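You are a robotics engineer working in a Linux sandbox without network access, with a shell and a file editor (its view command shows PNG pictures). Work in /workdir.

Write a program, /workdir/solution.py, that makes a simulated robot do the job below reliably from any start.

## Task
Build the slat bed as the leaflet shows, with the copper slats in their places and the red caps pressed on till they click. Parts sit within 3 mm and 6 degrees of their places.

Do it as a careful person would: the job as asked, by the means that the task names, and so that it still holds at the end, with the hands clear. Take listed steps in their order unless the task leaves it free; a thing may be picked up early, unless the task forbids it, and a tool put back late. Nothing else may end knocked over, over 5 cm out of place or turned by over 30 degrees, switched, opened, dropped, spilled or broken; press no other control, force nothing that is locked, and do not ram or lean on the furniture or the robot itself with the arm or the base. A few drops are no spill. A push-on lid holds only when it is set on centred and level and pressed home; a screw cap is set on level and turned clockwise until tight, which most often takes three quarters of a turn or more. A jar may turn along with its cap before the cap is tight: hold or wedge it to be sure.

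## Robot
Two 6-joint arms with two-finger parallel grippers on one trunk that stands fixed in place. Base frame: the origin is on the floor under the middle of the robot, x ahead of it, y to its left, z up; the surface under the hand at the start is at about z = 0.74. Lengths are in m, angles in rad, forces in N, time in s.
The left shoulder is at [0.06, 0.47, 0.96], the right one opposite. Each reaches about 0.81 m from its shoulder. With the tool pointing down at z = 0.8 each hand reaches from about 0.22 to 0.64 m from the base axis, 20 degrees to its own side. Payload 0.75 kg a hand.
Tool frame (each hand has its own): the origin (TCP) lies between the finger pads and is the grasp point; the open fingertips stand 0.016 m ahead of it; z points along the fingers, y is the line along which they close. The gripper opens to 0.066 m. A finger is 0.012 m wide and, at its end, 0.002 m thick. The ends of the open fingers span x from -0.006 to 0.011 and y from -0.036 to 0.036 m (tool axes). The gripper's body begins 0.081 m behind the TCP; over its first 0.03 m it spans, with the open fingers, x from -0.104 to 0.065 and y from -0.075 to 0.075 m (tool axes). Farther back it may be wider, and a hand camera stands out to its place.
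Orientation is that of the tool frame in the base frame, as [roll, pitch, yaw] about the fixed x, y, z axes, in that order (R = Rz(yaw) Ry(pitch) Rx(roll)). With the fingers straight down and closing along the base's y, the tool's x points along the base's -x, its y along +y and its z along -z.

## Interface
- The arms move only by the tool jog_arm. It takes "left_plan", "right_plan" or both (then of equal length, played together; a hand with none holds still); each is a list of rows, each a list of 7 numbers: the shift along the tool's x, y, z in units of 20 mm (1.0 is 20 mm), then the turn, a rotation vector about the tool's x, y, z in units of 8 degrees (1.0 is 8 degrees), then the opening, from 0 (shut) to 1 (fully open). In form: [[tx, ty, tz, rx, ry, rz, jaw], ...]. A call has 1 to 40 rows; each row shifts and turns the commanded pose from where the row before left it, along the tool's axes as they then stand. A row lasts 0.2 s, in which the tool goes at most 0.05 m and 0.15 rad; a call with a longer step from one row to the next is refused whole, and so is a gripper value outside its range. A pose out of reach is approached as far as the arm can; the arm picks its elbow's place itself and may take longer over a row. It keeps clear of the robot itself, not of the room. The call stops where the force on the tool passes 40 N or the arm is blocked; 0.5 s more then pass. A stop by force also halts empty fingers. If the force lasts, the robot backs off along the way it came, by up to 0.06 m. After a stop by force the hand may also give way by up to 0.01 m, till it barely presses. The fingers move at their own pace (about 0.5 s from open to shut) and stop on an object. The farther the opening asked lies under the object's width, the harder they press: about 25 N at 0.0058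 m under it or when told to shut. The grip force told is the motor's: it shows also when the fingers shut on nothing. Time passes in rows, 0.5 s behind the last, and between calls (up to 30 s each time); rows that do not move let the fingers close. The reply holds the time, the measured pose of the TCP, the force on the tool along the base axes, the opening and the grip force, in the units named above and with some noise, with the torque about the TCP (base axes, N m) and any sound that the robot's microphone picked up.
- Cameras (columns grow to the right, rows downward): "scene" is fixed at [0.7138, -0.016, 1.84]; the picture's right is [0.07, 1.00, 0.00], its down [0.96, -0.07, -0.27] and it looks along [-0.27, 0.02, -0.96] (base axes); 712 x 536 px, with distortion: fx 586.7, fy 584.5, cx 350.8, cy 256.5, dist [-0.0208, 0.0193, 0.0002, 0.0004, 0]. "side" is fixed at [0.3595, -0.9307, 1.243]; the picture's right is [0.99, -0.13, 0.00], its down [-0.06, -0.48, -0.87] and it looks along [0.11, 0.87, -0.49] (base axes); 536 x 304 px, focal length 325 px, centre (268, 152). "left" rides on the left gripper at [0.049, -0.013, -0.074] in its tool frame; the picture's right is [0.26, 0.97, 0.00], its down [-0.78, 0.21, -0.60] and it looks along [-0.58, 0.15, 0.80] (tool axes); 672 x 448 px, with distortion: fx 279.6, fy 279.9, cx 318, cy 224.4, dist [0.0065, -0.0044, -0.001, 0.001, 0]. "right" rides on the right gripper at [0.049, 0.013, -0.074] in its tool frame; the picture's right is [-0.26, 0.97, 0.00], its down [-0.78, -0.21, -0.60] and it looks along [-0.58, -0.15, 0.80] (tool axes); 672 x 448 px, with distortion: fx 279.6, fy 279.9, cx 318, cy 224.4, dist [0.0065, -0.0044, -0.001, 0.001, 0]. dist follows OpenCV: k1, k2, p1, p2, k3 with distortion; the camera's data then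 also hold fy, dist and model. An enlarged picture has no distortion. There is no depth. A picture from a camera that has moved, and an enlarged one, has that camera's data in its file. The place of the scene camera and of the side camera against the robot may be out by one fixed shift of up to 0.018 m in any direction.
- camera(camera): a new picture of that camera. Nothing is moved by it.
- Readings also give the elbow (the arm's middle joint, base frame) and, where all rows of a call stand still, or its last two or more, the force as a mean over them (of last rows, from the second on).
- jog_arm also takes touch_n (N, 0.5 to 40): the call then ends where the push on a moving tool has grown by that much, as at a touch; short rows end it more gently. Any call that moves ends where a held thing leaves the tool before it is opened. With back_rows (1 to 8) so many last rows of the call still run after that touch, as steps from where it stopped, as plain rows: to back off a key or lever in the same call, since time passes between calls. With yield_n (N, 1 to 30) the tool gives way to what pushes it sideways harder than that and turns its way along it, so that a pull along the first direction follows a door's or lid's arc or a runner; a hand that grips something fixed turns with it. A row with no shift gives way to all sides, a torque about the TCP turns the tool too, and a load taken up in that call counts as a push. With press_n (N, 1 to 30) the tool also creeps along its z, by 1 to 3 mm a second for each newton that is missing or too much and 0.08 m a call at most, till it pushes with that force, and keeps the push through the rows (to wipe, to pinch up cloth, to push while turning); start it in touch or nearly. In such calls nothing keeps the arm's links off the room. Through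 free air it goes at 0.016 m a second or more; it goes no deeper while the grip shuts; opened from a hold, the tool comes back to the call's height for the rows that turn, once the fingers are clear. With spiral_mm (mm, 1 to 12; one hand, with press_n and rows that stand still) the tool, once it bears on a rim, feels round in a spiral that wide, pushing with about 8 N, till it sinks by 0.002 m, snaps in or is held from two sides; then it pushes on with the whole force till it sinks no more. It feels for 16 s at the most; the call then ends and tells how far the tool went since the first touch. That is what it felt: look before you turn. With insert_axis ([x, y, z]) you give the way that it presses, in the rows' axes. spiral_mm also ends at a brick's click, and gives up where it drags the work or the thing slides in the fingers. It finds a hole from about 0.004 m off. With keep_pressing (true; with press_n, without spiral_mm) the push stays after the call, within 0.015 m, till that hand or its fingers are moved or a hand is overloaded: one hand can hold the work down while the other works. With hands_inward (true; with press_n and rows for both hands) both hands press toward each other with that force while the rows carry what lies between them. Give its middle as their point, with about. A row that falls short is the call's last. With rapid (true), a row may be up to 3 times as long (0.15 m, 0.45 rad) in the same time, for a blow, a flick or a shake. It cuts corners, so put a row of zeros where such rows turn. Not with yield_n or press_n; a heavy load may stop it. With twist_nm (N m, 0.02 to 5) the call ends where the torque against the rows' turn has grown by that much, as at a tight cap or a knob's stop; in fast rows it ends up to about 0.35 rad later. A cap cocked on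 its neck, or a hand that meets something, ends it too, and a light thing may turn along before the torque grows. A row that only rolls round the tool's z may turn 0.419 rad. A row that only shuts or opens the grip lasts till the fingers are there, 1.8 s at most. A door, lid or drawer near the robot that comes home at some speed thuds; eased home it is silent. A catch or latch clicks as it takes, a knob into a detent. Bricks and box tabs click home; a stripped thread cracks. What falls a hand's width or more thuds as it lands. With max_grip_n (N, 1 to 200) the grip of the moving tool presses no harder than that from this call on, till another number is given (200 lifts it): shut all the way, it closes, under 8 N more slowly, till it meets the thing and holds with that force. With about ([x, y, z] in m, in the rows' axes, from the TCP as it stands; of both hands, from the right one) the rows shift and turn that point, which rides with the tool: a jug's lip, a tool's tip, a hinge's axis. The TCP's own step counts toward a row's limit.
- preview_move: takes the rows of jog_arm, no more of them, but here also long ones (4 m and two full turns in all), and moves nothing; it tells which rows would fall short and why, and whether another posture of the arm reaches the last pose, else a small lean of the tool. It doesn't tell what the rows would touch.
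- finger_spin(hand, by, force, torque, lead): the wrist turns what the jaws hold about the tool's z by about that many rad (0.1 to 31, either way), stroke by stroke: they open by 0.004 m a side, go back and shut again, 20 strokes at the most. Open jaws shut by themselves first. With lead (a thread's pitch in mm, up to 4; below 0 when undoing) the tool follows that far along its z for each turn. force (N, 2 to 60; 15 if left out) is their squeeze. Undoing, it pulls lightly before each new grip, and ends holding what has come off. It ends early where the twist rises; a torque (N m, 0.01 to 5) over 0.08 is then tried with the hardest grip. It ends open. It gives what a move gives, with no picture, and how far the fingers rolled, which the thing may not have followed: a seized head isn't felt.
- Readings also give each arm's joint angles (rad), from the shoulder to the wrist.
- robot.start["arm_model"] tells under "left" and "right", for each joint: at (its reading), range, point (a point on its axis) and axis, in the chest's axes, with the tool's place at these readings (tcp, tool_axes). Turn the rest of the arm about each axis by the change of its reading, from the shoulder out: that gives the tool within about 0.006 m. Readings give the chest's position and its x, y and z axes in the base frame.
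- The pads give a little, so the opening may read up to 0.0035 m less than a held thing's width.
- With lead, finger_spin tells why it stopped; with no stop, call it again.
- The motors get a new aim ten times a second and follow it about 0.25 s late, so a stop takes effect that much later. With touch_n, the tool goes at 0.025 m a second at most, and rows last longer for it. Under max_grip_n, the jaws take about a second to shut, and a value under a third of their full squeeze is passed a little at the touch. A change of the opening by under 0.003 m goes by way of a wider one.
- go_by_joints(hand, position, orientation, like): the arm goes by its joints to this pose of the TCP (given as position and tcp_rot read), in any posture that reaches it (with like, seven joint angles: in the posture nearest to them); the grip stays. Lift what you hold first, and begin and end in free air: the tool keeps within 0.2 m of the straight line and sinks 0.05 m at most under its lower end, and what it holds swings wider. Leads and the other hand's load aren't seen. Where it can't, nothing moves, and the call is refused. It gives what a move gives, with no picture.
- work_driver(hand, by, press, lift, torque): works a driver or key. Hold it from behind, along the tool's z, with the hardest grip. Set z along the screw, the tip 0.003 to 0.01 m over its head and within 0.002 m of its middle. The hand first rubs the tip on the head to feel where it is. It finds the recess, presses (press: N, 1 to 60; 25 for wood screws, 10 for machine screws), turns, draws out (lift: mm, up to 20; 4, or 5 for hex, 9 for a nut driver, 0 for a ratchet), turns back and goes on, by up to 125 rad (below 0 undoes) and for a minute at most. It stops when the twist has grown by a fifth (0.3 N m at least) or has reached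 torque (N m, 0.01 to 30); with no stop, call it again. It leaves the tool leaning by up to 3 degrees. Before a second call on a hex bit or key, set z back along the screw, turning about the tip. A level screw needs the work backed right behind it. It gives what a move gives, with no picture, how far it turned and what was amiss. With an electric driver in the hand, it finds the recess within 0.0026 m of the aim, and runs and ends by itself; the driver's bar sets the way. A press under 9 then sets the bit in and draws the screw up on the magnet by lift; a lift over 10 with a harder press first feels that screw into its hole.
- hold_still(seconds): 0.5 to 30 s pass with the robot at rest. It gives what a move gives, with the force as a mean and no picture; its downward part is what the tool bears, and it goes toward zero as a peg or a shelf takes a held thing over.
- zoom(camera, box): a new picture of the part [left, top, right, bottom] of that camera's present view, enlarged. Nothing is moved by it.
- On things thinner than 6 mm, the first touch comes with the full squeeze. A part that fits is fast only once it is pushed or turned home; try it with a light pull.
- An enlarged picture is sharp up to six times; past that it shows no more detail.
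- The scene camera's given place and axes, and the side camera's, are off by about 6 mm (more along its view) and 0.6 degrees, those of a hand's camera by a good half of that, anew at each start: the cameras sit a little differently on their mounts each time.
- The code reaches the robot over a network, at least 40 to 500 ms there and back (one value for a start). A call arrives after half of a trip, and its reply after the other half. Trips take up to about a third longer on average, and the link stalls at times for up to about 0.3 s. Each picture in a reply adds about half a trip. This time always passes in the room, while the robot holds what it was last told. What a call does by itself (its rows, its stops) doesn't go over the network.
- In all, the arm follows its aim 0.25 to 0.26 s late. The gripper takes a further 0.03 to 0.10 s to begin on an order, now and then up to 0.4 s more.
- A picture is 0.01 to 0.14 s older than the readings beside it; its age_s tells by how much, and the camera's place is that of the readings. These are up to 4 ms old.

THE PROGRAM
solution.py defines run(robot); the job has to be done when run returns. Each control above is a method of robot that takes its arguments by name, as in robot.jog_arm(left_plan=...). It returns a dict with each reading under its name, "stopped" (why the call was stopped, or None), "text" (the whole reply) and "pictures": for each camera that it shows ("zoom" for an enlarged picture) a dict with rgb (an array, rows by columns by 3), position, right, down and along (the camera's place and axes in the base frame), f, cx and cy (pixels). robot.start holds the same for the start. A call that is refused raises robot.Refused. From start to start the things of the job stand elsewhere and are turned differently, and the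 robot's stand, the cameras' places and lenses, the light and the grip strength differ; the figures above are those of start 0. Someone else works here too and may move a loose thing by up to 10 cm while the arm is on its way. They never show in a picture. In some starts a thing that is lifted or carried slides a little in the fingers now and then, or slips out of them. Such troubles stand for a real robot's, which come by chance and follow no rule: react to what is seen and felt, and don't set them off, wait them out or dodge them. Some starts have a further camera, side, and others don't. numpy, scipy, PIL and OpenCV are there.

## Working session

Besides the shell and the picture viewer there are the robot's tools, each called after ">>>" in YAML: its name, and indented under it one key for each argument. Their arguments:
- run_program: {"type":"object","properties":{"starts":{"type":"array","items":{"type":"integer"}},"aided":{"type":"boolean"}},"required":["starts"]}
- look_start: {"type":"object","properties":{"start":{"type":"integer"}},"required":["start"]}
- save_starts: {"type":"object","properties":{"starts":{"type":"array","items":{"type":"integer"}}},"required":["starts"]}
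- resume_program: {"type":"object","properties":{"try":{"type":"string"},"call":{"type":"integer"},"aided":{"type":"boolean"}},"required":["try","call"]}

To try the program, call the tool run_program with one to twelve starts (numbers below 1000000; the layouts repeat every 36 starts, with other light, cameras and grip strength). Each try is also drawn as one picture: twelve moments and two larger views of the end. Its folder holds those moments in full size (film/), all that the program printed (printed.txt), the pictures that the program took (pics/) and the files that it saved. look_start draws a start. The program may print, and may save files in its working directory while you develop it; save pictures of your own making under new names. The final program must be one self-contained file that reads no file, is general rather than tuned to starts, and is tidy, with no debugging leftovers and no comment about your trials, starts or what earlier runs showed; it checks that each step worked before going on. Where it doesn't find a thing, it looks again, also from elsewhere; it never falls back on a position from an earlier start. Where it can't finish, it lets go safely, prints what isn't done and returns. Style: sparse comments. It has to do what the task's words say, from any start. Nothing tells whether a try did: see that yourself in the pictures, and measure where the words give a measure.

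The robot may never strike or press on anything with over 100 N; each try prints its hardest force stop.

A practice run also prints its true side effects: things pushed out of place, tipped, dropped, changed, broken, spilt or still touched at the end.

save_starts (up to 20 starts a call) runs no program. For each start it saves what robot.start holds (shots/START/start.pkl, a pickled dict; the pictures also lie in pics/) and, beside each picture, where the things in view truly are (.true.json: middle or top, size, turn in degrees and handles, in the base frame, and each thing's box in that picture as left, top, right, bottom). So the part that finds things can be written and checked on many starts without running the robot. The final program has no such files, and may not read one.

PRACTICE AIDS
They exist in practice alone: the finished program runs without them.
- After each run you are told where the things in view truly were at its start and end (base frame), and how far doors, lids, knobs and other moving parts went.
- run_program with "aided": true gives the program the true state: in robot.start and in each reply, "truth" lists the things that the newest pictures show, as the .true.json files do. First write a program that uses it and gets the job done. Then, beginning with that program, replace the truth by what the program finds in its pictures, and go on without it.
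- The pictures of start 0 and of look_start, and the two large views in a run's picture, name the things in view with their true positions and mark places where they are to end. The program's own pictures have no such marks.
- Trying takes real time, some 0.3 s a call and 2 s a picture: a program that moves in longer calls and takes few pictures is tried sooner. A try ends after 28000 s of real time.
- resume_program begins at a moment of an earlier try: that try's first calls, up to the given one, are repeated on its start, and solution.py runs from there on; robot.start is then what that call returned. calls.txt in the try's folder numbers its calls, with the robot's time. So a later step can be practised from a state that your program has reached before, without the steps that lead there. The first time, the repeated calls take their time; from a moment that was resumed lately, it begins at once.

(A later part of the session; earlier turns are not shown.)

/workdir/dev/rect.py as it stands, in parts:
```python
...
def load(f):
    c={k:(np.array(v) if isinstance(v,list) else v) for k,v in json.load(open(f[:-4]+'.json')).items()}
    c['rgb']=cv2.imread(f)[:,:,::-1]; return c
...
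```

```bash
cd /workdir; cat dev/vis.py dev/geo.py; cat solution.py
```

```text
import numpy as np, cv2
from scipy.spatial import ConvexHull
from scipy.spatial.transform import Rotation as Rot
MM=1e-3
inv=np.linalg.inv
def pose(p=(0,0,0),R=None):
    T=np.eye(4); T[:3,3]=p
    if R is not None: T[:3,:3]=R
    return T
def flat(x,y,z,yaw): return pose((x,y,z),Rot.from_euler('z',yaw).as_matrix())
def twist(v): return pose(v[:3],Rot.from_rotvec(v[3:]).as_matrix())
def untwist(T): return np.r_[T[:3,3],Rot.from_matrix(T[:3,:3]).as_rotvec()]
def carry(T,P): return np.asarray(P)@T[:3,:3].T+T[:3,3]
def hull(P,shrink=0.35*MM):
    E=np.unique(ConvexHull(P).equations.round(7),axis=0)
    E[:,3]+=shrink
    return E
def corners(x,y,z): return np.array([(a,b,c) for a in x for b in y for c in z],float)
class Shape:
    def __init__(s): s.segs=[]; s.solids=[]; s.posts=[]
    def line(s,P,closed=False):
        P=np.array(P,float)*MM
        s.segs+=list(zip(P,np.roll(P,-1,0)))[:None if closed else -1]
    def solid(s,P): s.solids.append(hull(np.array(P,float)*MM))
    def plate(s,prof,t,swap=False,off=0):
        F=[[(y+off,a,z) if swap else (a,y+off,z) for a,z in prof] for y in (-t/2,t/2)]
        for f in F: s.line(f,True)
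        for a,b in zip(*F): s.line([a,b])
    def ring(s,x,y,z,r,n=16): s.line([(x+r*np.cos(a),y+r*np.sin(a),z) for a in np.arange(n)*2*np.pi/n],True)
    def post(s,x,y,r,z0,z1):
        s.posts.append(np.array([x,y,r,z0,z1])*MM)
        s.solid([(x+r*np.cos(a),y+r*np.sin(a),z) for a in np.arange(8)*np.pi/4 for z in(z0,z1)])
class View:
    def __init__(s,pic):
        s.rgb=pic['rgb']; s.f=pic['f']; s.c=np.array([pic['cx'],pic['cy']])-0.5
        s.T=pose(pic['position'],Rot.from_matrix(np.c_[pic['right'],pic['down'],pic['along']]).as_matrix())
        s.size=np.array(s.rgb.shape[1::-1])
        if 'dist' in pic:
            K=np.array([[s.f,0,s.c[0]],[0,pic['fy'],s.c[1]],[0,0,1]]); N=K.copy(); N[1,1]=s.f
            s.rgb=cv2.undistort(s.rgb,K,np.array(pic['dist'],float),None,N)
        s.log=cv2.GaussianBlur(np.log(s.rgb.astype('f4')+12),(0,0),0.7)
    def pixel(s,P,T=None):
        Q=carry(inv(s.T if T is None else T),P)
        return s.c+s.f*Q[...,:2]/np.maximum(Q[...,2:],1e-3)
def hidden(eye,P,solids):
    out=np.zeros(len(P),bool); D=(P-eye)
    for E in solids:
        a=E[:,:3]@eye+E[:,3]; d=D@E[:,:3].T
        t=-a/np.where(np.abs(d)<1e-12,1e-12,d)
        out|=np.where(d<0,t,0).max(1)<np.where(d>=0,t,1).min(1)
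    return out
def placed(T,solids): 
    W=inv(T); return [E@W for E in solids]
def outline(view,C,shape,T,solids,gap=6):
    eye=carry(inv(T),C[:3,3]); S=list(shape.segs)
    for x,y,r,z0,z1 in shape.posts:
        d=eye[:2]-(x,y); L=np.linalg.norm(d)
        if L>1.2*r:
            for sg in(1,-1):
                a=np.arctan2(d[1],d[0])+sg*np.arccos(r/L); p=(x+r*np.cos(a),y+r*np.sin(a))
                S.append((np.r_[p,z0],np.r_[p,z1]))
    S=np.array(S); A,B=S[:,0],S[:,1]; L=np.linalg.norm(B-A,axis=1)
    n=np.maximum(1,(L/(0.8*MM)).astype(int)); k=np.repeat(np.arange(len(S)),n)
    t=(np.arange(len(k))-np.repeat(np.cumsum(n)-n,n)+.5)/n[k]
    P=A[k]+(B-A)[k]*t[:,None]; D=((B-A)/L[:,None])[k]
    M=inv(C)@T; Q=carry(M,P); V=D@M[:3,:3].T; z=np.maximum(Q[:,2],1e-3)
    u=view.c+view.f*Q[:,:2]/z[:,None]
    du=view.f*(V[:,:2]-Q[:,:2]*(V[:,2]/z)[:,None])/z[:,None]
    px=np.linalg.norm(du,axis=1)*(L/n)[k]*(Q[:,2]>0.02)
    tot=np.bincount(k,px); run=np.cumsum(px); run-=np.repeat(np.r_[0,np.cumsum(tot)[:-1]],n)
    sp=(tot/np.maximum(1,np.floor(tot/gap)))[k]+1e-9
    ok=(np.floor(run/sp+.5)>np.floor((run-px)/sp+.5))&(tot[k]>2.5)&(u>3).all(1)&(u<view.size-4).all(1)
    i=np.flatnonzero(ok); i=i[~hidden(C[:3,3],carry(T,P[i]),solids)]
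    return P[i],D[i],k[i]
def image_of(view,C,T,P,D):
    M=inv(C)@T; Q=carry(M,P); V=D@M[:3,:3].T; z=Q[:,2:]
    u=view.c+view.f*Q[:,:2]/z; t=V[:,:2]-Q[:,:2]*V[:,2:]/z; t/=np.linalg.norm(t,axis=1)[:,None]+1e-12
    G=np.zeros((len(P),2,3)); G[:,0,0]=G[:,1,1]=1; G[:,:,2]=-Q[:,:2]/z
    G=(G*(view.f/z)[:,:,None])@C[:3,:3].T
    return u,np.c_[-t[:,1],t[:,0]],G
def edges_near(view,u,n,reach):
    s=np.arange(-reach-1,reach+1.01,0.5); t=np.c_[n[:,1],-n[:,0]]; prof=0
    for a in(-1.5,0,1.5):
        X=(u[:,None]+n[:,None]*s[:,None]+t[:,None]*a).astype('f4')
        prof=prof+cv2.remap(view.log,X[...,0],X[...,1],cv2.INTER_CUBIC,borderMode=cv2.BORDER_REPLICATE)/3
    m=np.sqrt(((prof[:,2:]-prof[:,:-2])**2).mean(2)); l,c,r=m[:,:-2],m[:,1:-1],m[:,2:]
    w=np.where((c>l)&(c>=r),c*c/(c*c+0.03**2),0)*(c>0.012)
    d=s[2:-2]+0.25*(l-r)/np.minimum(l-2*c+r,-1e-9)*(w>0)
    top=np.argsort(-w,1)[:,:max(2,int(reach*.7))]
    return np.take_along_axis(d,top,1),np.take_along_axis(w,top,1)
def draw(view,C,items,solids=(),k=1,gap=3):
    im=np.clip(255*(view.rgb/255.)**0.7,0,255).astype('u1'); im=cv2.resize(im,None,fx=k,fy=k,interpolation=cv2.INTER_CUBIC)
    so=list(solids)+[E for sh,T in items for E in placed(T,sh.solids)]
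    for j,(sh,T) in enumerate(items):
        P,D,_=outline(view,C,sh,T,so,gap)
        for x,y in ((view.pixel(carry(T,P),C)+.5)*k-.5).round().astype(int): im[y,x]=[(255,0,255),(0,255,255),(0,255,0)][j%3]
    return im
class Node:
    """An uncertain pose, given in the frame of its parent."""
    def __init__(s,T,sd=None,parent=None,cov=None):
        s.rel=T.copy(); s.parent=parent; s.expect(sd,cov)
    def expect(s,sd=None,cov=None):
        s.mean=s.rel.copy(); s.cov=np.diag(np.square(sd)) if sd is not None else cov
    @property
    def T(s): return s.rel if s.parent is None else s.parent.T@s.rel
    def chain(s): return [s]+(s.parent.chain() if s.parent else [])
class Thing:
    def __init__(s,shape,node): s.shape=shape; s.node=node
def sd(mm,deg): return np.r_[np.broadcast_to(mm,3)*MM,np.radians(np.broadcast_to(deg,3))]
def motion(view,thing,X,free):
    """How the points X move against the camera per unit of each free twist."""
    M=np.zeros((len(X),3,6*len(free)))
    for j,n in enumerate(free):
        sg=(n in thing.node.chain())-(n in view.node.chain())
        if sg:
            T=n.T; M[:,:,6*j:6*j+3]=sg*T[:3,:3]
            M[:,:,6*j+3:6*j+6]=sg*np.cross(T[:3,:3].T[None],(X-T[:3,3])[:,None]).transpose(0,2,1)
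    return M
def oriented(view):
    if not hasattr(view,'maps'):
        L=view.log; gx,gy=cv2.Sobel(L,-1,1,0,scale=1/8),cv2.Sobel(L,-1,0,1,scale=1/8)
        a,b,c=(gx*gx).mean(2),(gx*gy).mean(2),(gy*gy).mean(2); m=np.sqrt(a+c); th=0.5*np.arctan2(2*b,a-c)
        U,V=np.meshgrid(*[np.arange(n,dtype='f4') for n in view.size]); dx,dy=np.cos(th),np.sin(th)
        peak=(m>=cv2.remap(m,U+dx,V+dy,cv2.INTER_LINEAR))&(m>=cv2.remap(m,U-dx,V-dy,cv2.INTER_LINEAR))
        w=peak*m*m/(m*m+0.03**2)*(m>0.012)
        view.maps={0:[(w*np.maximum(0,np.cos(2*(th-k*np.pi/8)))**4).astype('f4') for k in range(8)]}
    return view.maps
def spread(view,r):
    maps=oriented(view)
    if r not in maps:
        maps[r]=np.array([cv2.GaussianBlur(cv2.dilate(m,np.ones((2*(r//2)+1,)*2,'u1')),(0,0),r*.5+.3) for m in maps[0]])
        maps[r]-=0.5*np.array([cv2.blur(m,(8*r+1,)*2) for m in maps[r]])
    return maps[r]
class Fit:
    def __init__(s,views,things,free,blockers=(),gap=6):
        s.views,s.things,s.free,s.blockers,s.gap=views,things,free,blockers,gap
        s.cov=np.zeros((6*len(free),)*2)
        for j,n in enumerate(free): s.cov[6*j:6*j+6,6*j:6*j+6]=n.cov
        s.info=inv(s.cov+1e-14*np.eye(len(s.cov)))
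    def sample(s):
        so=[E for t in (*s.things,*s.blockers) for E in placed(t.node.T,t.shape.solids)]; s.sets=[]
        for v in s.views:
            own=so+[E for t in getattr(v,'blockers',()) for E in placed(t.node.T,t.shape.solids)]
            for t in s.things:
                P,D,k=outline(v,v.node.T,t.shape,t.node.T,own,s.gap)
                if len(P): s.sets.append((v,t,P,D,k))
    def linear(s):
        for v,t,P,D,k in s.sets:
            u,n,G=image_of(v,v.node.T,t.node.T,P,D)
            yield v,u,n,G@motion(v,t,carry(t.node.T,P),s.free)
    def offset(s): return np.concatenate([untwist(inv(n.mean)@n.rel) for n in s.free])
    def step(s,x):
        for n,d in zip(s.free,x.reshape(-1,6)): n.rel=n.rel@twist(d)
    def state(s): return [n.rel.copy() for n in s.free]
    def restore(s,st):
        for n,T in zip(s.free,st): n.rel=T.copy()
    def refine(s,reach):
        L=list(s.linear())
        J=np.vstack([np.einsum('ni,nij->nj',n,Ju) for v,u,n,Ju in L])
        d,w=(np.vstack(a) for a in zip(*[edges_near(v,u,n,reach) for v,u,n,Ju in L]))
        trust=np.concatenate([np.full(len(P),min(1,40/len(P))**.5)/np.sqrt(np.maximum(1,np.bincount(k)[k]/6)) for v,t,P,D,k in s.sets])
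        x=np.zeros(J.shape[1]); x0=s.offset()
        for sg in np.geomspace(max(reach*.5,.7),.7,8):
            p=w*np.exp(-0.5*((d-(J@x)[:,None])/sg)**2); tot=p.sum(1); a=trust*tot/(tot+.15)/sg**2
            H=(J.T*a)@J+s.info
            x=np.linalg.solve(H,J.T@(a*(p*d).sum(1)/(tot+1e-9))-s.info@x0)
        s.step(x); s.post=inv(H); s.res=d-(J@x)[:,None]; s.w=w; s.J=J; s.trust=trust
        s.hit=(w*np.exp(-0.5*(s.res/.8)**2)).max(1); x0=x0+x
        s.score=s.hit.mean()-0.002*x0@s.info@x0
        return np.sqrt(np.mean((J@x)**2))
    def search(s,tries=2500,keep=6):
        rng=np.random.default_rng(0); L=list(s.linear()); n=sum(len(l[1]) for l in L); skip=max(1,n//300)
        L=[(v,u[::skip],(np.round(np.arctan2(m[::skip,1],m[::skip,0])*8/np.pi).astype(int)%8),Ju[::skip]) for v,u,m,Ju in L]
        root=np.linalg.cholesky(s.cov+1e-14*np.eye(len(s.cov))); x0=np.linalg.solve(root,s.offset())
        A=np.vstack([l[3] for l in L]).reshape(-1,len(root))@root
        _,S,Vt=np.linalg.svd(A/np.sqrt(len(A)/2),full_matrices=False); size=np.linalg.norm(S)
        if size<2.5: return [s.state()]
        B=root@Vt.T; z0=Vt@x0
        def value(Z,r):
            tot=0
            for v,u,o,Ju in L:
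                X=(u[...,None]+(Ju@B).astype('f4')@Z.T.astype('f4')+.5).astype(int)
                tot=tot+spread(v,r)[o[:,None],X[:,1].clip(0,v.size[1]-1),X[:,0].clip(0,v.size[0]-1)].sum(0)
            return tot/(len(A)/2)-0.003*((Z+z0)**2).sum(1)
        Z=rng.normal(size=(tries,len(S)))*1.2-z0; Z[0]=0
        r=int(np.clip(2**np.ceil(np.log2(size/3.5)),2,16))
        while r>=2:
            for rnd in range(2):
                Z=Z[np.argsort(-value(Z,r))[:400]]; best=[]
                for _ in range(24):
                    if not len(Z): break
                    best.append(Z[0]); Z=Z[np.linalg.norm((Z-Z[0])*S,axis=1)>r]
                best=np.array(best); Z=np.repeat(best,40,0)
                Z=np.vstack([best,Z+rng.normal(size=Z.shape)*np.minimum(.5,.4*r/(S+1e-9))])
            r//=2
        start=s.state(); out=[]
        for z in best[:keep]: s.restore(start); s.step(B@z); out.append(s.state())
        return out
    def run(s,wide=True,keep=5):
        s.sample()
        if not s.sets: s.score=0; s.hit=np.zeros(0); s.post=s.cov; return s
        cands=s.search(keep=keep) if wide else []
        if len(cands)>1:
            sc=[]
            for st in cands:
                s.restore(st); s.refine(4); s.refine(2); sc.append((s.score,s.state()))
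            s.restore(max(sc,key=lambda a:a[0])[1]); s.sample(); s.rivals=sorted([a[0] for a in sc])[::-1]
        if s.refine(4)>1: s.sample()
        s.refine(2.5); s.refine(2)
        return s
    def share(s,thing=None,view=None):
        m=np.concatenate([np.full(len(P),thing in(None,t) and view in(None,v)) for v,t,P,D,k in s.sets]) if s.sets else np.zeros(0,bool)
        return (s.hit[m].mean() if m.any() else 0.),int(m.sum())
    def sigma(s,n): j=6*s.free.index(n); return s.post[j:j+6,j:j+6]
def show(view,things,blockers=(),k=1,gap=3):
    so=[E for t in (*blockers,*getattr(view,'blockers',())) for E in placed(t.node.T,t.shape.solids)]
    return draw(view,view.node.T,[(t.shape,t.node.T) for t in things],so,k,gap)
from vis import *
G=dict(z0=1,wh2=45,pl=100,pw=37,pz=20,prad=8,pi=2.5,pb=1,fl=152,fw=89,wt=4,wh=45,floor=4,bx0=136.5,bx1=148.5,bh=48,by=85,sy=54,sw=2.5,ch=2.2,px=143,py=76,pr=3.5,ph=66,pc=1.2,
 cl=147,ct=4,chh=39,pitch=26,nw=2,nd=17,nc=2.2,cb=2.2,
 sl=85,st=3,sh=40,s2=64,sh2=18,sc=2,
 el=152,ew=10,eb=4,fx=105,ft=5.5,eh=36,hr=4.3,hx=143,
 kr=8,kh=18,kc=1.2)
def frame_shape(g):
    s=Shape(); L,W,H,t=g['fl'],g['fw'],g['wh'],g['wt']
    R=lambda x,y,z:[(x,y,z),(-x,y,z),(-x,-y,z),(x,-y,z)]
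    s.line(R(L,W,g['z0']),True); s.line(R(g['bx0'],W-t,g['floor']),True)
    for x,y,_ in R(L,W,0): s.line([(x,y,g['z0']),(x,y,H)])
    for e in(1,-1): s.line([(-L,e*W,H),(L,e*W,H)]); s.line([(e*L,t-W,g['wh2']),(e*L,W-t,g['wh2'])])
    s.solid(corners((-L,L),(-W,W),(0,g['floor'])))
    a,b,c,B=g['sy']-g['sw'],g['sy']+g['sw'],g['ch'],g['bh']; f=g['floor']
    for e in(1,-1):
        s.line([(-g['bx0'],e*(W-t),H),(g['bx0'],e*(W-t),H)])
        s.solid(corners((-L,L),(e*W,e*(W-t)),(0,H))); s.solid(corners((e*L,e*g['bx1']),(t-W,W-t),(0,g['wh2'])))
        for prof in([(-a,f),(-a,B-c),(c-a,B),(a-c,B),(a,B-c),(a,f)],*([(k*b,f),(k*b,B-c),(k*(b+c),B),(k*g['by'],B),(k*g['by'],f)] for k in(1,-1))):
            s.line([(e*g['bx0'],y,z) for y,z in prof]); s.line([(e*g['bx1'],y,z) for y,z in prof if z>f])
            for y,z in prof:
                if z>f: s.line([(e*g['bx0'],y,z),(e*g['bx1'],y,z)])
            s.solid([(e*x,y,z) for y,z in prof for x in(g['bx0'],g['bx1'])])
        for k in(1,-1):
            x,y=e*g['px'],k*g['py']; s.post(x,y,g['pr'],B,g['ph']-g['pc']); s.ring(x,y,g['ph']-g['pc'],g['pr'],12); s.ring(x,y,g['ph'],g['pr']-g['pc'],8)
    return s
def comb_shape(g):
    s=Shape(); L,H,c,w,t=g['cl'],g['chh'],g['nc'],g['nw'],g['ct']; b=g['cb']; X=(np.arange(10)-4.5)*g['pitch']; z=H-g['nd']
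    prof=[(L,H),(L,b),(L-b,0),(b-L,0),(-L,b),(-L,H)]
    for x in X: prof+=[(x-w-c,H),(x-w,H-c),(x-w,z),(x+w,z),(x+w,H-c),(x+w+c,H)]
    s.plate(prof,t); s.solid(corners((-L+b,L-b),(-t/2,t/2),(0,z)))
    for a,e in zip(np.r_[-L,X+w],np.r_[X-w,L]): s.solid([(x,y,h) for x,h in[(a,b),(e,b),(a,H-c),(e,H-c),(a+c,H),(e-c,H)] for y in(-t/2,t/2)])
    return s
def slat_shape(g):
    s=Shape(); L,H,l,h,c,t=g['sl'],g['sh'],g['s2'],g['sh2'],g['sc'],g['st']
    half=[(L-c,0),(L,c),(L,h),(l,h),(l,H-c),(l-c,H)]
    s.plate(half+[(-x,z) for x,z in half[::-1]],t)
    for part in(half[:3],[(l,0)]+half[4:]): s.solid([(k*x,y,z) for x,z in part for k in(1,-1) for y in(-t/2,t/2)])
    return s
def fence_shape(g):
    s=Shape(); L,W,b,l,t,H=g['el'],g['ew'],g['eb'],g['fx'],g['ft'],g['eh']
    s.plate([(L,0),(L,b),(-L,b),(-L,0)],2*W); s.plate([(l,b),(l,H),(-l,H),(-l,b)],t)
    s.solid(corners((-L,L),(-W,W),(0,b))); s.solid(corners((-l,l),(-t/2,t/2),(b,H)))
    for e in(1,-1): s.ring(e*g['hx'],0,b,g['hr'],12)
    return s
def cap_shape(g):
    s=Shape(); r,H,c=g['kr'],g['kh'],g['kc']
    s.post(0,0,r,0,H-c); s.ring(0,0,H-c,r); s.ring(0,0,g.get('k0',0),r)
    return s
def mount(h):
    k=1 if h=='left' else -1
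    R=np.c_[[k*0.26,0.97,0],[-0.78,k*0.21,-0.60],[-0.58,k*0.15,0.80]]
    return pose((0.049,-k*0.013,-0.074),Rot.from_matrix(R).as_matrix())
def finger_shape(opening):
    s=Shape(); g=opening*500
    for k in(1,-1):
        s.solid([(x,k*(g+y),z) for x,y,z in [(-8,-1,18),(8,-1,18),(-8,5,18),(8,5,18),(-22,-1,-45),(22,-1,-45),(-22,26,-30),(22,26,-30),(-22,26,-45),(22,26,-45)]])
        s.solid(corners((-22,22),(k*(g+1),k*(g+42)),(-24,-80)))
    return s

def pan_shape(g):
    s=Shape()
    def rr(inset,z):
        L,W,r=g['pl']-inset,g['pw']-inset,max(1,g['prad']-inset)
        return [(sx*(L-r)+r*np.cos(a),sy*(W-r)+r*np.sin(a),z) for k,(sx,sy) in enumerate([(1,1),(-1,1),(-1,-1),(1,-1)]) for a in (k+np.arange(4)/3)*np.pi/2]
    s.line(rr(0,g['pz']),True); s.line(rr(g['pi'],g['pz']),True); s.line(rr(g['pb'],0),True)
    L,W=g['pl']-1,g['pw']-1
    for e in(1,-1): s.solid(corners((8-L,L-8),(e*W,e*(W-2)),(0,g['pz']))); s.solid(corners((e*L,e*(L-2)),(8-W,W-8),(0,g['pz'])))
    s.solid(corners((3-L,L-3),(3-W,W-3),(-.3,2)))
    return s
import sys; sys.path.insert(0,'/workdir/dev')
from lib0 import *
def aim(b,h,target,dist,yaw,pitch,roll=0):
    T=down([0,0,0],yaw,pitch,roll); k=1 if h=='left' else -1
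    cam=T[:3,:3]@[0.049,-k*0.013,-0.074]; ray=T[:3,:3]@[-0.25,0.03*k,0.97]
    T[:3,3]=np.array(target)-ray*dist-cam; return T
def run(robot):
    b=Bot(robot); rng=np.random.default_rng(1)
    park={'left':down([0.25,0.45,1.02]),'right':down([0.25,-0.45,1.02])}
    b.joints('left',down([0.35,0.35,1.0])); b.joints('right',down([0.35,-0.1,1.0]))
    goto(b,'left',park['left']); goto(b,'right',park['right'])
    c=b.cam('scene')
    for y in (-0.45,-0.27,-0.09,0.09,0.33):
        for x in (0.40,0.56):
            u,v=proj(c,[x,y,0.76]); b.zoom('scene',[u-80,v-60,u+80,v+60])
    for h,targets in (('right',[[0.448,-0.006,0.77],[0.47,-0.27,0.77],[0.42,-0.12,0.77]]),('left',[[0.448,-0.006,0.77],[0.477,0.32,0.77],[0.47,0.15,0.77]])):
        K=Kin(h); n=0
        while n<30:
            T=aim(b,h,targets[n%3],rng.uniform(.2,.3),rng.uniform(-180,180),rng.uniform(-30,35),rng.uniform(-25,25))
            q=K.ik(T)
            if q is None or (q>HI-.1).any() or (q<LO+.2).any() or abs(q[3])>1.2 or T[2,3]<0.88: continue
            goto(b,h,T); b.cam(h); n+=1
            if n%10==0:
                for j in range(6):
                    for sg in(1,-1):
                        if n!=10: continue
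                        q2=q.copy(); q2[j]+=sg*0.08
                        goto(b,h,K.fk(q2)); goto(b,h,T); b.cam(h)
        if h=='right':
            goto(b,h,down([0.36,-0.25,0.93],60,35)); goto(b,h,down([0.39,-0.19,0.85],60,40)); look(b,h,[[0.39,-0.13,0.77],[0.47,-0.08,0.77]],3)
            goto(b,h,down([0.36,-0.35,0.93],60,35)); goto(b,h,down([0.33,-0.40,0.82],70,40)); look(b,h,[[0.35,-0.335,0.755],[0.375,-0.407,0.755]],3)
            goto(b,h,down([0.38,-0.5,0.9],40,35)); goto(b,h,down([0.43,-0.51,0.81],40,35)); look(b,h,[[0.47,-0.49,0.75],[0.45,-0.44,0.755]],3)
            goto(b,h,down([0.38,-0.5,0.9],40,35))
        goto(b,h,park[h])
    b.save()
```

View /workdir/start0/pics/000_scene.png

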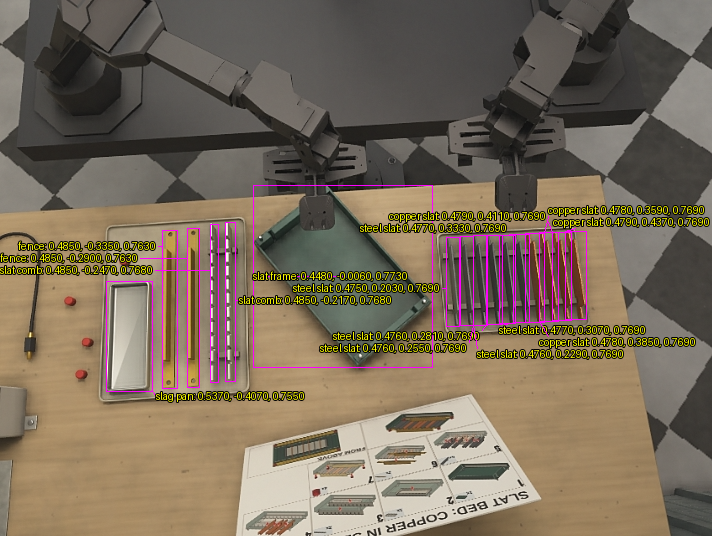

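```bash
cd /workdir; ls shots/0 shots/0/pics runs v; cat shots/0/pics/*scene*.true.json | head -60; cat dev/shapefit.py dev/t3.py dev/t4.py dev/t2.py
```

```text
runs:
003_start14
004_start0
005_start0
006_start0
007_start0
008_start0

shots/0:
pics
start.pkl

shots/0/pics:
000_left.json
000_left.png
000_left.true.json
000_right.json
000_right.png
000_right.true.json
000_scene.json
000_scene.png
000_scene.true.json
000_side.json
000_side.png
000_side.true.json

v:
a.png
all0.png
all1.png
all2.png
b.png
{"time_s": 0.0, "things": [{"name": "slat frame", "centre": [0.448, -0.006, 0.773], "size": [0.304, 0.18, 0.066], "yaw": -144.0, "tilt": 0, "foot_top_z": [0.74, 0.806], "box": [253, 185, 432, 367]}, {"name": "slag pan", "centre": [0.537, -0.407, 0.755], "size": [0.2, 0.074, 0.02], "yaw": 0.0, "tilt": 0, "foot_top_z": [0.745, 0.765], "box": [106, 281, 152, 391]}, {"name": "slat comb", "centre": [0.485, -0.217, 0.768], "size": [0.294, 0.004, 0.039], "yaw": 0.0, "tilt": 0, "foot_top_z": [0.749, 0.788], "box": [225, 222, 235, 381]}, {"name": "slat comb", "centre": [0.485, -0.247, 0.768], "size": [0.294, 0.004, 0.039], "yaw": 0.0, "tilt": 0, "foot_top_z": [0.749, 0.788], "box": [210, 224, 218, 382]}, {"name": "steel slat", "centre": [0.477, 0.333, 0.769], "size": [0.17, 0.003, 0.04], "yaw": -1.0, "tilt": 0, "foot_top_z": [0.749, 0.789], "box": [513, 234, 529, 322]}, {"name": "steel slat", "centre": [0.477, 0.307, 0.769], "size": [0.17, 0.003, 0.04], "yaw": -1.0, "tilt": 0, "foot_top_z": [0.749, 0.789], "box": [499, 235, 515, 323]}, {"name": "copper slat", "centre": [0.479, 0.437, 0.769], "size": [0.17, 0.003, 0.04], "yaw": -1.0, "tilt": 0, "foot_top_z": [0.749, 0.789], "box": [565, 231, 586, 319]}, {"name": "steel slat", "centre": [0.476, 0.281, 0.769], "size": [0.17, 0.003, 0.04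], "yaw": -1.0, "tilt": 0, "foot_top_z": [0.749, 0.789], "box": [486, 235, 502, 324]}, {"name": "copper slat", "centre": [0.479, 0.411, 0.769], "size": [0.17, 0.003, 0.04], "yaw": -1.0, "tilt": 0, "foot_top_z": [0.749, 0.789], "box": [552, 232, 571, 320]}, {"name": "copper slat", "centre": [0.478, 0.385, 0.769], "size": [0.17, 0.003, 0.04], "yaw": -1.0, "tilt": 0, "foot_top_z": [0.749, 0.789], "box": [539, 232, 558, 321]}, {"name": "steel slat", "centre": [0.476, 0.255, 0.769], "size": [0.17, 0.003, 0.04], "yaw": -1.0, "tilt": 0, "foot_top_z": [0.749, 0.789], "box": [473, 235, 487, 325]}, {"name": "copper slat", "centre": [0.478, 0.359, 0.769], "size": [0.17, 0.003, 0.04], "yaw": -1.0, "tilt": 0, "foot_top_z": [0.749, 0.789], "box": [525, 233, 544, 322]}, {"name": "steel slat", "centre": [0.476, 0.229, 0.769], "size": [0.17, 0.003, 0.04], "yaw": -1.0, "tilt": 0, "foot_top_z": [0.749, 0.789], "box": [460, 236, 473, 325]}, {"name": "steel slat", "centre": [0.475, 0.203, 0.769], "size": [0.17, 0.003, 0.04], "yaw": -1.0, "tilt": 0, "foot_top_z": [0.749, 0.789], "box": [446, 237, 459, 326]}, {"name": "fence", "centre": [0.485, -0.29, 0.763], "size": [0.304, 0.02, 0.036], "yaw": 0.0, "tilt": 0, "foot_top_z": [0.745, 0.781], "box": [187, 228, 199, 387]}, {"name": "fence", "centre": [0.485, -0.335, 0.763], "size": [0.304, 0.02, 0.036], "yaw": 0.0, "tilt": 0, "foot_top_z": [0.745, 0.781], "box": [162, 230, 177, 388]}]}import sys,pickle,time,glob; sys.path.insert(0,'/workdir/dev')
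from geo import *; from rect import load
np.set_printoptions(suppress=True,linewidth=200,precision=2)
def shapefit(views,things,makers,free,names,g,iters=6,reach=(6,4,3,3,2,2)):
    for it in range(iters):
        for t,m in zip(things,makers): t.shape=m(g)
        f=Fit(views,things,free,gap=4); f.sample(); L=list(f.linear())
        J=np.vstack([np.einsum('ni,nij->nj',n,Ju) for v,u,n,Ju in L])
        d,w=(np.vstack(a) for a in zip(*[edges_near(v,u,n,reach[it]) for v,u,n,Ju in L]))
        cols=[]
        def segs(sh,v,t):
            eye=carry(inv(t.node.T),v.node.T[:3,3]); S=list(sh.segs)
            for x,y,r,z0,z1 in sh.posts:
                dd=eye[:2]-(x,y); Ln=np.linalg.norm(dd)
                if Ln>1.2*r:
                    for sg in(1,-1):
                        a=np.arctan2(dd[1],dd[0])+sg*np.arccos(r/Ln); p=(x+r*np.cos(a),y+r*np.sin(a)); S.append((np.r_[p,z0],np.r_[p,z1]))
            return np.array(S)
        for nm in names:
            g2=dict(g); g2[nm]+=0.01; sh={m:m(g2) for m in set(makers)}; c=[]
            for (v,t,P,D,k),(_,u,n,_) in zip(f.sets,L):
                S=segs(t.shape,v,t); S2=segs(sh[makers[things.index(t)]],v,t)
                if len(S)!=len(S2): c.append(np.zeros(len(P))); continue
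                tt=(np.linalg.norm(P-S[k,0],axis=1)/np.linalg.norm(S[k,1]-S[k,0],axis=1))[:,None]
                P2=S2[k,0]*(1-tt)+S2[k,1]*tt
                c.append(((v.pixel(carry(t.node.T,P2),v.node.T)-u)*n).sum(1)/0.01)
            cols.append(np.concatenate(c))
        J=np.c_[J,np.array(cols).T]; n0=len(f.info); info=np.eye(J.shape[1])*0.3; info[:n0,:n0]=f.info; x0=np.r_[f.offset(),np.zeros(len(names))]
        x=np.zeros(J.shape[1])
        for sg in np.geomspace(reach[it]*.6,.8,12):
            p=w*np.exp(-0.5*((d-(J@x)[:,None])/sg)**2); tot=p.sum(1); a=tot/(tot+.15)/sg**2
            H=(J.T*a)@J+info; x=np.linalg.solve(H,J.T@(a*(p*d).sum(1)/(tot+1e-9))-info@x0)
        f.step(x[:n0])
        for nm,dx in zip(names,x[n0:]): g[nm]+=dx
    s=np.sqrt(np.diag(inv(H)))[n0:]
    print(' '.join(f'{nm}={g[nm]:.2f}({e:.2f})' for nm,e in zip(names,s)),'hit',np.mean(tot>.3).round(2))
    for t,m in zip(things,makers): t.shape=m(g)
def stations(path,things):
    st,log=pickle.load(open(path,'rb')); out={}
    for L in log:
        if 'pictures' not in L['reply'] or not L['reply']['pictures']: continue
        h=L['args']['camera']; v=View(list(L['reply']['pictures'].values())[0])
        if L['name']=='camera':
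            v.node=node=Node(v.T,sd(8,2.5)); cur=out[L['n']]=[]
            bl=[Thing(finger_shape(L['last'][h+'_opening']),Node(inv(mount(h)),parent=v.node))]; v.blockers=bl
            Fit([v],things,[v.node]).run()
        v.node=node; v.blockers=bl; cur.append(v)
    return out
if __name__=='__main__':
    g=dict(G)
    fr=Thing(frame_shape(g),Node(flat(0.448,-0.006,0.74,np.radians(-144))))
    cb=[Thing(comb_shape(g),Node(flat(.485,y,.749,0),sd(1,1))) for y in(-.217,-.247)]
    fe=[Thing(fence_shape(g),Node(flat(.485,y,.745,0),sd(1,1))) for y in(-.29,-.335)]
    sl=[Thing(slat_shape(g),Node(flat(.475+i*.0004,.203+.026*i,.749,-.017),sd((.5,.5,.05),(1,.05,.3)))) for i in range(10)]
    S=stations('runs/007_start0/log.pkl',[fr]+cb+fe+sl)
    V=lambda *ks:[v for k in ks for v in S[k]]; N=lambda *ks:[S[k][0].node for k in ks]
    shapefit(V(4,7),cb,[comb_shape]*2,N(4,7)+[cb[1].node],'ct chh pitch nw nd nc cb'.split(),g)
    shapefit(V(24,29,32),sl,[slat_shape]*10,N(24,29,32)+[t.node for t in sl],'st sh s2 sh2 sc'.split(),g)
    sv=[View(load(f'runs/003_start14/pics/{i:03d}_zoom.png')) for i in(4,6,7,9,10)]; sn=Node(sv[0].T,sd(8,.7))
    for v in sv: v.node=sn
    f14=Thing(frame_shape(g),Node(flat(0.645,-0.111,0.74,np.radians(-93)),sd((1,1,.01),(.01,.01,.5))))
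    e14=[Thing(fence_shape(g),Node(flat(x,y,.745,np.radians(1)),sd((1,1,.3),(.01,.01,.5)))) for x,y in((.583,-.396),(.584,-.441))]
    print(Fit(sv,[f14]+e14,[sn]).run().share()); Fit(sv,[f14]+e14,[sn]+[t.node for t in[f14]+e14]).run()
    rel=Node(fr.node.T@inv(f14.node.T)@sn.T,sd(8,.7)); sv2=[View(load(f'runs/003_start14/pics/{i:03d}_zoom.png')) for i in(4,6,7,9)]
    for v in sv2: v.node=rel
    shapefit(V(4,7,10,13)+sv2,[fr],[frame_shape],N(4,7,10,13)+[rel],'fw wt wh floor bx0 bx1 bh by sy sw ch px py pr ph pc'.split(),g)
    shapefit(sv+V(4,7),e14+fe,[fence_shape]*4,[t.node for t in e14+fe],'el ew eb fx ft eh hr hx'.split(),g)
    o=[show(S[13][1],[fr]),show(S[13][2],[fr]),show(S[7][1],cb+[fr]),show(S[24][2],sl)]
    cv2.imwrite('v/a.png',np.vstack([np.hstack(o[:2]),np.hstack(o[2:])])[:,:,::-1])
import sys; sys.path.insert(0,'/workdir/dev')
from shapefit import *
g0,things,sv,S=pickle.load(open('dev/cal0.pkl','rb')); g=dict(G); g.update(g0)
g.update(fw=90,wt=3.6,wh=43,wh2=45,floor=6,bh=49.3,by=86,ph=66,chh=38.5,eh=35.8,eb=4.3)
for s in S.values():
    for v in s: v.log=cv2.GaussianBlur(np.log(v.rgb.astype('f4')+12),(0,0),0.7)
for t,z in zip(things,[.74,.749,.749,.745,.745]+[.749]*10):
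    t.node.rel[2,3]=z; t.node.mean[2,3]=z; t.node.cov[2,2]=(.02*MM)**2
ks=[17,19,23,25,29,31,73,75,79,85,91,97,103,114,119,130,132,136,138,144,186,192]
views=sv+[v for k in ks for v in S[k]]
makers=[frame_shape]+[comb_shape]*2+[fence_shape]*2+[slat_shape]*10
for t,m in zip(things,makers): t.shape=m(g)
for k in ks: Fit(S[k],things,[S[k][0].node]).run(False)
free=[sv[0].node]+[S[k][0].node for k in ks]+[t.node for t in things]
names='z0 wh2 fl fw wt wh floor bx0 bx1 bh by sy sw ch px py pr ph pc cl ct chh nw nd nc cb sl st sh s2 sh2 sc el ew eb fx ft eh hr hx'.split()
shapefit(views,things,makers,free,names,g,6,(5,4,3,3,2,2))
for t in things[:7]: print(t.node.T[:3,3]*1000,Rot.from_matrix(t.node.T[:3,:3]).as_euler('xyz',degrees=True))
for k,s in S.items():
    f=Fit(s,things,[s[0].node],gap=4).run(False); s[0].post=f.post
vs=sv+[s[0] for k,s in S.items() if s[0].h=='right' and not 35<k<72 and k!=124]+S[119][1:]
pan=Thing(pan_shape(g),Node(flat(.537,-.407,.745,0),sd((1,1,.02),(.01,.01,.5))))
shapefit(vs,[pan],[pan_shape],[pan.node],'pl pw pz prad pi pb'.split(),g,4,(5,3,2,2)); print(pan.node.T[:3,3])
caps=[]
for v in sv:
    r=v.rgb.astype(int); m=((r[...,0]>1.9*r[...,1])&(r[...,0]>1.9*r[...,2])&(r[...,1]<1.3*r[...,2])&(r[...,0]>60)).astype('u1')
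    n,_,stt,cen=cv2.connectedComponentsWithStats(m)
    for a,c in zip(stt[1:],cen[1:]):
        if 800<a[4]<2500 and min(a[0],a[1])>0 and a[0]+a[2]<v.size[0] and a[1]+a[3]<v.size[1]:
            C=v.node.T; d=C[:3,:3]@np.r_[(c-v.c)/v.f,1]; p=C[:3,3]+d*(0.752-C[2,3])/d[2]
            if p[1]<-.3 and all(np.linalg.norm(p-q)>.01 for q in caps): caps.append(p)
print(caps)
caps=[Thing(cap_shape(g),Node(flat(p[0],p[1],.74 if p[1]<-.45 else .745,0),sd((1,1,.3),.01))) for p in caps]
g['k0']=0
Fit(vs,caps,[c.node for c in caps]).run(False)
shapefit(vs,caps,[cap_shape]*len(caps),[c.node for c in caps],'kr kh k0'.split(),g,4,(8,5,3,2))
o=[show(v,things+caps+[pan]) for v in(S[114][1],S[119][2],sv[0],sv[1])]
o=[cv2.resize(a,(672,448)) for a in o]
cv2.imwrite('v/a.png',np.vstack([np.hstack(o[:2]),np.hstack(o[2:])])[:,:,::-1])
for s in S.values():
    for v in s: del v.log
pickle.dump((g,things,sv,S),open('dev/cal1.pkl','wb'))
import sys; sys.path.insert(0,'/workdir/dev')
from shapefit import *; from kin import *; from lib0 import read
from scipy.optimize import least_squares
g,things,sv,S=pickle.load(open('dev/cal1.pkl','rb'))
print({k:round(float(v),2) for k,v in g.items()})
for h in('right','left'):
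    K=Kin(h); D=[]
    for k,s in S.items():
        v=s[0]
        if v.h!=h or k in(124,214): continue
        T=read(v.L['last'],h); q=K.ik(T); Mn=inv(T)@v.T
        D.append((k,q,Mn,v.node.T,v.post,q-K.ik(v.L['cmd'][h]),v.T))
    Mn=D[0][2]
    print(h,'mount',Mn.round(4).tolist())
    def feats(q):
        a=q[1]+.196; b=q[1]+q[2]; T=K.fk(q); z=T[:3,2]; r=np.array([np.cos(q[0]),np.sin(q[0]),0]); 
        B=Rz(q[0])@Ry(b); A=[np.array([0,0,1.]),B[:,1],B[:,1],B[:,2],B@Rz(q[3])[:,1],z]
        # gravity levers
        t=np.cross(z,[0,0,-1.]); return np.array([0,.306*np.sin(a)*2+.3*np.sin(b)*1.2+.1*(z@r)*.6,.3*np.sin(b)*1.2+.1*(z@r)*.6,t@A[3]*.06,t@A[4]*.06,0])
    def model(p,q,mode):
        dq=p[:6].copy()
        if mode>0: dq+=p[18:24]*feats(q)
        if mode>1: dq+=p[24:30]*np.sin(q)+p[30:36]*np.cos(q)
        return twist(p[12:18])@K.fk(q+dq)@Mn@twist(p[6:12])
    for mode in(0,1,2):
        def res(p): return np.concatenate([untwist(inv(model(p,d[1],mode))@d[3])/sd(.5,.15) for d in D]+[p[:6]/.05,p[6:12]/sd(3,.4),p[12:18]/sd(2,.3),p[18:]/.2])
        r=least_squares(res,np.zeros(36),loss='soft_l1'); p=r.x
        E=np.array([untwist(inv(model(p,d[1],mode))@d[3]) for d in D])
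        print(mode,'rms',np.sqrt((E**2).mean(0))*[1e3,1e3,1e3,57.3,57.3,57.3]); print('   off',p[:6]*1e3,'mount',p[6:12]*1e3,'base',p[12:18]*1e3,'flex',p[18:24]*1e3); 
        if mode==2: print('   ',p[24:]*1e3)
    for d in D:
        if 35<=d[0]<=71 or 148<=d[0]<=184:
            qt=K.ik(inv(twist(p[12:18]))@d[3]@inv(Mn@twist(p[6:12])))
            print(d[0],((qt-d[1])*1e3).round(1),(d[5]*1e3).round(0))
import sys; sys.path.insert(0,'/workdir/dev')
from shapefit import *
g=dict(G); g.update(fw=89.2,wt=3.4,wh=43,floor=4.2,bx0=136,bx1=148.3,bh=48,by=85.5,sy=54,ch=2,nd=18,nc=2,cb=2,st=2.8,sh2=19,ph=66,eh=35,ft=5.8,hr=4.4)
fr=Thing(frame_shape(g),Node(flat(0.448,-0.006,0.74,np.radians(-144)),sd((1,1,.01),(.01,.01,.5))))
cb=[Thing(comb_shape(g),Node(flat(.485,y,.749,0),sd((1,1,.4),(1,.02,.5)))) for y in(-.217,-.247)]
fe=[Thing(fence_shape(g),Node(flat(.485,y,.745,0),sd((1,1,.4),(.02,.02,.5)))) for y in(-.29,-.335)]
sl=[Thing(slat_shape(g),Node(flat(.4752+i*.00044,.203+.026*i,.749,-.017),sd((.5,.5,.3),(1,.05,.3)))) for i in range(10)]
things=[fr]+cb+fe+sl
st,log=pickle.load(open('runs/008_start0/log.pkl','rb'))
sv=[View(L['reply']['pictures']['zoom']) for L in log if L['name']=='zoom' and L['args']['camera']=='scene']; sn=Node(sv[0].T,sd(8,.7))
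for v in sv: v.node=sn
t=time.time(); print(Fit(sv,things,[sn]).run().share(),time.time()-t); print(untwist(inv(sv[0].T)@sn.T)*1000)
f=Fit(sv,things,[sn]+[t.node for t in things]).run(False); print(f.share(),untwist(inv(sv[0].T)@sn.T)*1000)
rows=[]; S={}
for L in log:
    if not L['reply'].get('pictures') or L['args']['camera']=='scene': continue
    h=L['args']['camera']; v=View(list(L['reply']['pictures'].values())[0])
    if L['name']=='camera':
        v.node=node=Node(v.T,sd(8,2.5)); cur=S[L['n']]=[]; v.h=h; v.L={k:x for k,x in L.items() if k!='reply'}
        v.blockers=bl=[Thing(finger_shape(L['last'][h+'_opening']),Node(inv(mount(h)),parent=v.node))]
        f=Fit([v],things,[v.node]).run(); v.q=f.share(); v.post=f.post; del v.maps
    v.node=node; v.blockers=bl; cur.append(v)
print([(k,round(s[0].q[0],2),s[0].q[1]) for k,s in S.items()])
for s in S.values():
    for v in s: del v.log
pickle.dump((g,things,sv,S),open('dev/cal0.pkl','wb'))
```

```bash
cd /workdir; cat > dev/lay.py <<'E'
import json,glob,numpy as np,pickle
def layout(n):
    seen={}
    for f in sorted(glob.glob(f'/workdir/shots/{n}/pics/000_*.true.json')):
        for t in json.load(open(f))['things']: seen[(t['name'],tuple(t['centre']))]=t
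    out={}
    for t in seen.values(): out.setdefault(t['name'],[]).append((t['centre'][0],t['centre'][1],t['yaw']))
    return out
if __name__=='__main__':
  for n in range(36):
    L=layout(n); sl=sorted(L['steel slat']+L['copper slat'],key=lambda a:a[1])
    print(n,'F',L['slat frame'],'P',L.get('slag pan'),'C',sorted(L['slat comb'],key=lambda a:-a[1]),'E',sorted(L['fence'],key=lambda a:-a[1]),'S',len(sl),sl[0],sl[-1])
E
python dev/lay.py | tr -d '[]' | sed 's/\.0)/)/g; s/, /,/g; s/0\././g'
```

```text
0 F (.448,-.006,-144) P (.537,-.407,0) C (.485,-.217,0),(.485,-.247,0) E (.485,-.29,0),(.485,-.335,0) S 10 (.475,.203,-1) (.479,.437,-1)
1 F (.596,-.053,-87) P (.637,-.457,0) C (.585,-.267,0),(.585,-.297,0) E (.585,-.34,0),(.585,-.385,0) S 10 (.558,.155,3) (.545,.388,3)
2 F (.506,-.059,1) P (.57,-.441,1) C (.514,-.253,1),(.514,-.283,1) E (.515,-.326,1),(.516,-.371,1) S 10 (.519,.143,2) (.511,.377,2)
3 F (.482,-.073,-174) P (.538,-.503,1) C (.484,-.313,1),(.485,-.343,1) E (.485,-.386,1),(.486,-.431,1) S 10 (.508,.097,3) (.495,.331,3)
4 F (.563,.027,170) P (.66,-.342,12) C (.571,-.166,12),(.577,-.195,12) E (.585,-.237,12),(.594,-.281,12) S 10 (.527,.265,-19) (.602,.487,-19)
5 F (.512,.001,85) P (.487,-.407,0) C (.435,-.217,0),(.435,-.247,0) E (.435,-.29,0),(.435,-.335,0) S 10 (.463,.206,-2) (.469,.44,-2)
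6 F (.547,.045,-142) P (.637,-.357,0) C (.585,-.167,0),(.585,-.197,0) E (.585,-.24,0),(.585,-.285,0) S 10 (.589,.249,0) (.587,.483,0)
7 F (.571,-.015,162) P (.645,-.4,1) C (.59,-.211,1),(.591,-.241,1) E (.591,-.284,1),(.592,-.329,1) S 10 (.577,.209,0) (.578,.443,0)
8 F (.573,.019,-10) P (.606,-.394,-1) C (.558,-.203,-1),(.557,-.233,-1) E (.556,-.276,-1),(.556,-.321,-1) S 10 (.539,.195,-8) (.571,.426,-8)
9 F (.571,.027,-3) P (.587,-.407,0) C (.535,-.217,0),(.535,-.247,0) E (.535,-.29,0),(.535,-.335,0) S 10 (.499,.204,-10) (.539,.434,-10)
10 F (.498,-.024,-13) P (.537,-.457,0) C (.485,-.267,0),(.485,-.297,0) E (.524,-.198,-1),(.481,-.34,-175) S 10 (.429,.152,-6) (.452,.385,-6)
11 F (.512,-.102,-92) P (.554,-.517,-4) C (.515,-.324,-4),(.513,-.354,-4) E (.51,-.397,-4),(.507,-.441,-4) S 10 (.561,.11,10) (.52,.34,10)
12 F (.558,-.03,-171) P (.628,-.441,2) C (.571,-.253,2),(.572,-.283,2) E (.573,-.326,2),(.574,-.371,2) S 10 (.62,.163,2) (.613,.397,2)
13 F (.466,.006,177) P (.537,-.457,0) C (.485,-.267,0),(.485,-.297,0) E (.485,-.34,0),(.485,-.385,0) S 10 (.471,.144,-1) (.473,.377,-1)
14 F (.645,-.111,-93) P (.637,-.512,1) C (.581,-.323,1),(.582,-.353,1) E (.583,-.396,1),(.584,-.441,1) S 10 (.505,.102,-12) (.553,.331,-12)
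15 F (.504,-.014,175) P (.537,-.407,0) C (.485,-.217,0),(.485,-.247,0) E (.485,-.29,0),(.485,-.335,0) S 10 (.538,.203,4) (.52,.436,4)
16 F (.47,.06,16) P (.537,-.357,0) C (.485,-.167,0),(.485,-.197,0) E (.485,-.24,0),(.485,-.285,0) S 10 (.486,.248,9) (.451,.479,9)
17 F (.489,.002,-90) P (.487,-.407,0) C (.435,-.217,0),(.435,-.247,0) E (.435,-.29,0),(.435,-.335,0) S 10 (.399,.203,-5) (.42,.436,-5)
18 F (.487,-.104,-86) P (.487,-.507,0) C (.435,-.317,0),(.435,-.347,0) E (.435,-.39,0),(.435,-.435,0) S 10 (.412,.106,-7) (.442,.338,-7)
19 F (.552,-.062,-7) P (.61,-.449,1) C (.555,-.259,1),(.556,-.289,1) E (.556,-.332,1),(.557,-.377,1) S 10 (.494,.153,-1) (.497,.386,-1)
20 F (.514,.034,-89) P (.537,-.357,0) C (.485,-.167,0),(.485,-.197,0) E (.485,-.24,0),(.485,-.285,0) S 10 (.52,.245,-8) (.554,.476,-8)
21 F (.481,.002,-28) P (.537,-.407,0) C (.485,-.217,0),(.485,-.247,0) E (.485,-.29,0),(.485,-.335,0) S 10 (.484,.203,4) (.469,.437,4)
22 F (.541,-.09,167) P (.601,-.461,1) C (.546,-.272,1),(.546,-.302,1) E (.547,-.345,1),(.548,-.39,1) S 10 (.483,.154,-14) (.54,.381,-14)
23 F (.421,-.092,172) P (.514,-.504,0) C (.463,-.314,0),(.463,-.344,0) E (.463,-.387,0),(.462,-.432,0) S 10 (.479,.108,19) (.404,.33,19)
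24 F (.503,-.023,21) P (.603,-.403,2) C (.544,-.215,2),(.545,-.245,2) E (.547,-.288,2),(.548,-.333,2) S 10 (.626,.2,14) (.568,.426,14)
25 F (.484,-.092,179) P (.487,-.557,0) C (.435,-.367,0),(.435,-.397,0) E (.435,-.44,0),(.435,-.485,0) S 10 (.455,.047,-2) (.463,.281,-2)
26 F (.451,-.003,179) P (.521,-.453,-1) C (.473,-.262,-1),(.472,-.292,-1) E (.471,-.335,-1),(.47,-.38,-1) S 10 (.486,.159,13) (.433,.387,13)
27 F (.538,-.05,-88) P (.565,-.448,0) C (.511,-.259,0),(.511,-.289,0) E (.512,-.332,0),(.512,-.377,0) S 10 (.494,.158,3) (.483,.392,3)
28 F (.462,-.153,-89) P (.554,-.544,12) C (.463,-.369,12),(.47,-.398,12) E (.478,-.441,12),(.488,-.485,12) S 10 (.427,.05,2) (.418,.284,2)
29 F (.551,-.018,-1) P (.536,-.527,178) C (.557,-.2,-3),(.556,-.23,-3) E (.553,-.272,-3),(.55,-.317,-3) S 10 (.559,.208,7) (.529,.44,7)
30 F (.501,-.105,-89) P (.537,-.507,0) C (.485,-.317,0),(.485,-.347,0) E (.485,-.39,0),(.485,-.435,0) S 10 (.574,.11,8) (.541,.342,8)
31 F (.522,-.249,-89) P (.386,-.772,178) C (.485,-.467,0),(.485,-.497,0) E (.485,-.54,0),(.485,-.585,0) S 10 (.475,-.045,-2) (.485,.188,-2)
32 F (.52,-.147,-91) P (.537,-.557,0) C (.485,-.367,0),(.485,-.397,0) E (.485,-.44,0),(.485,-.485,0) S 10 (.474,.056,2) (.465,.29,2)
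33 F (.518,-.018,15) P (.542,-.447,0) C (.492,-.257,0),(.492,-.287,0) E (.491,-.375,0),(.572,-.565,10) S 10 (.509,.159,-8) (.544,.391,-8)
34 F (.613,-.103,-90) P (.649,-.499,-2) C (.604,-.308,-2),(.603,-.338,-2) E (.601,-.381,-2),(.6,-.426,-2) S 10 (.593,.106,0) (.593,.34,0)
35 F (.542,-.11,-171) P (.587,-.557,0) C (.535,-.367,0),(.535,-.397,0) E (.535,-.44,0),(.496,-.676,-10) S 10 (.465,.05,5) (.446,.284,5)
```

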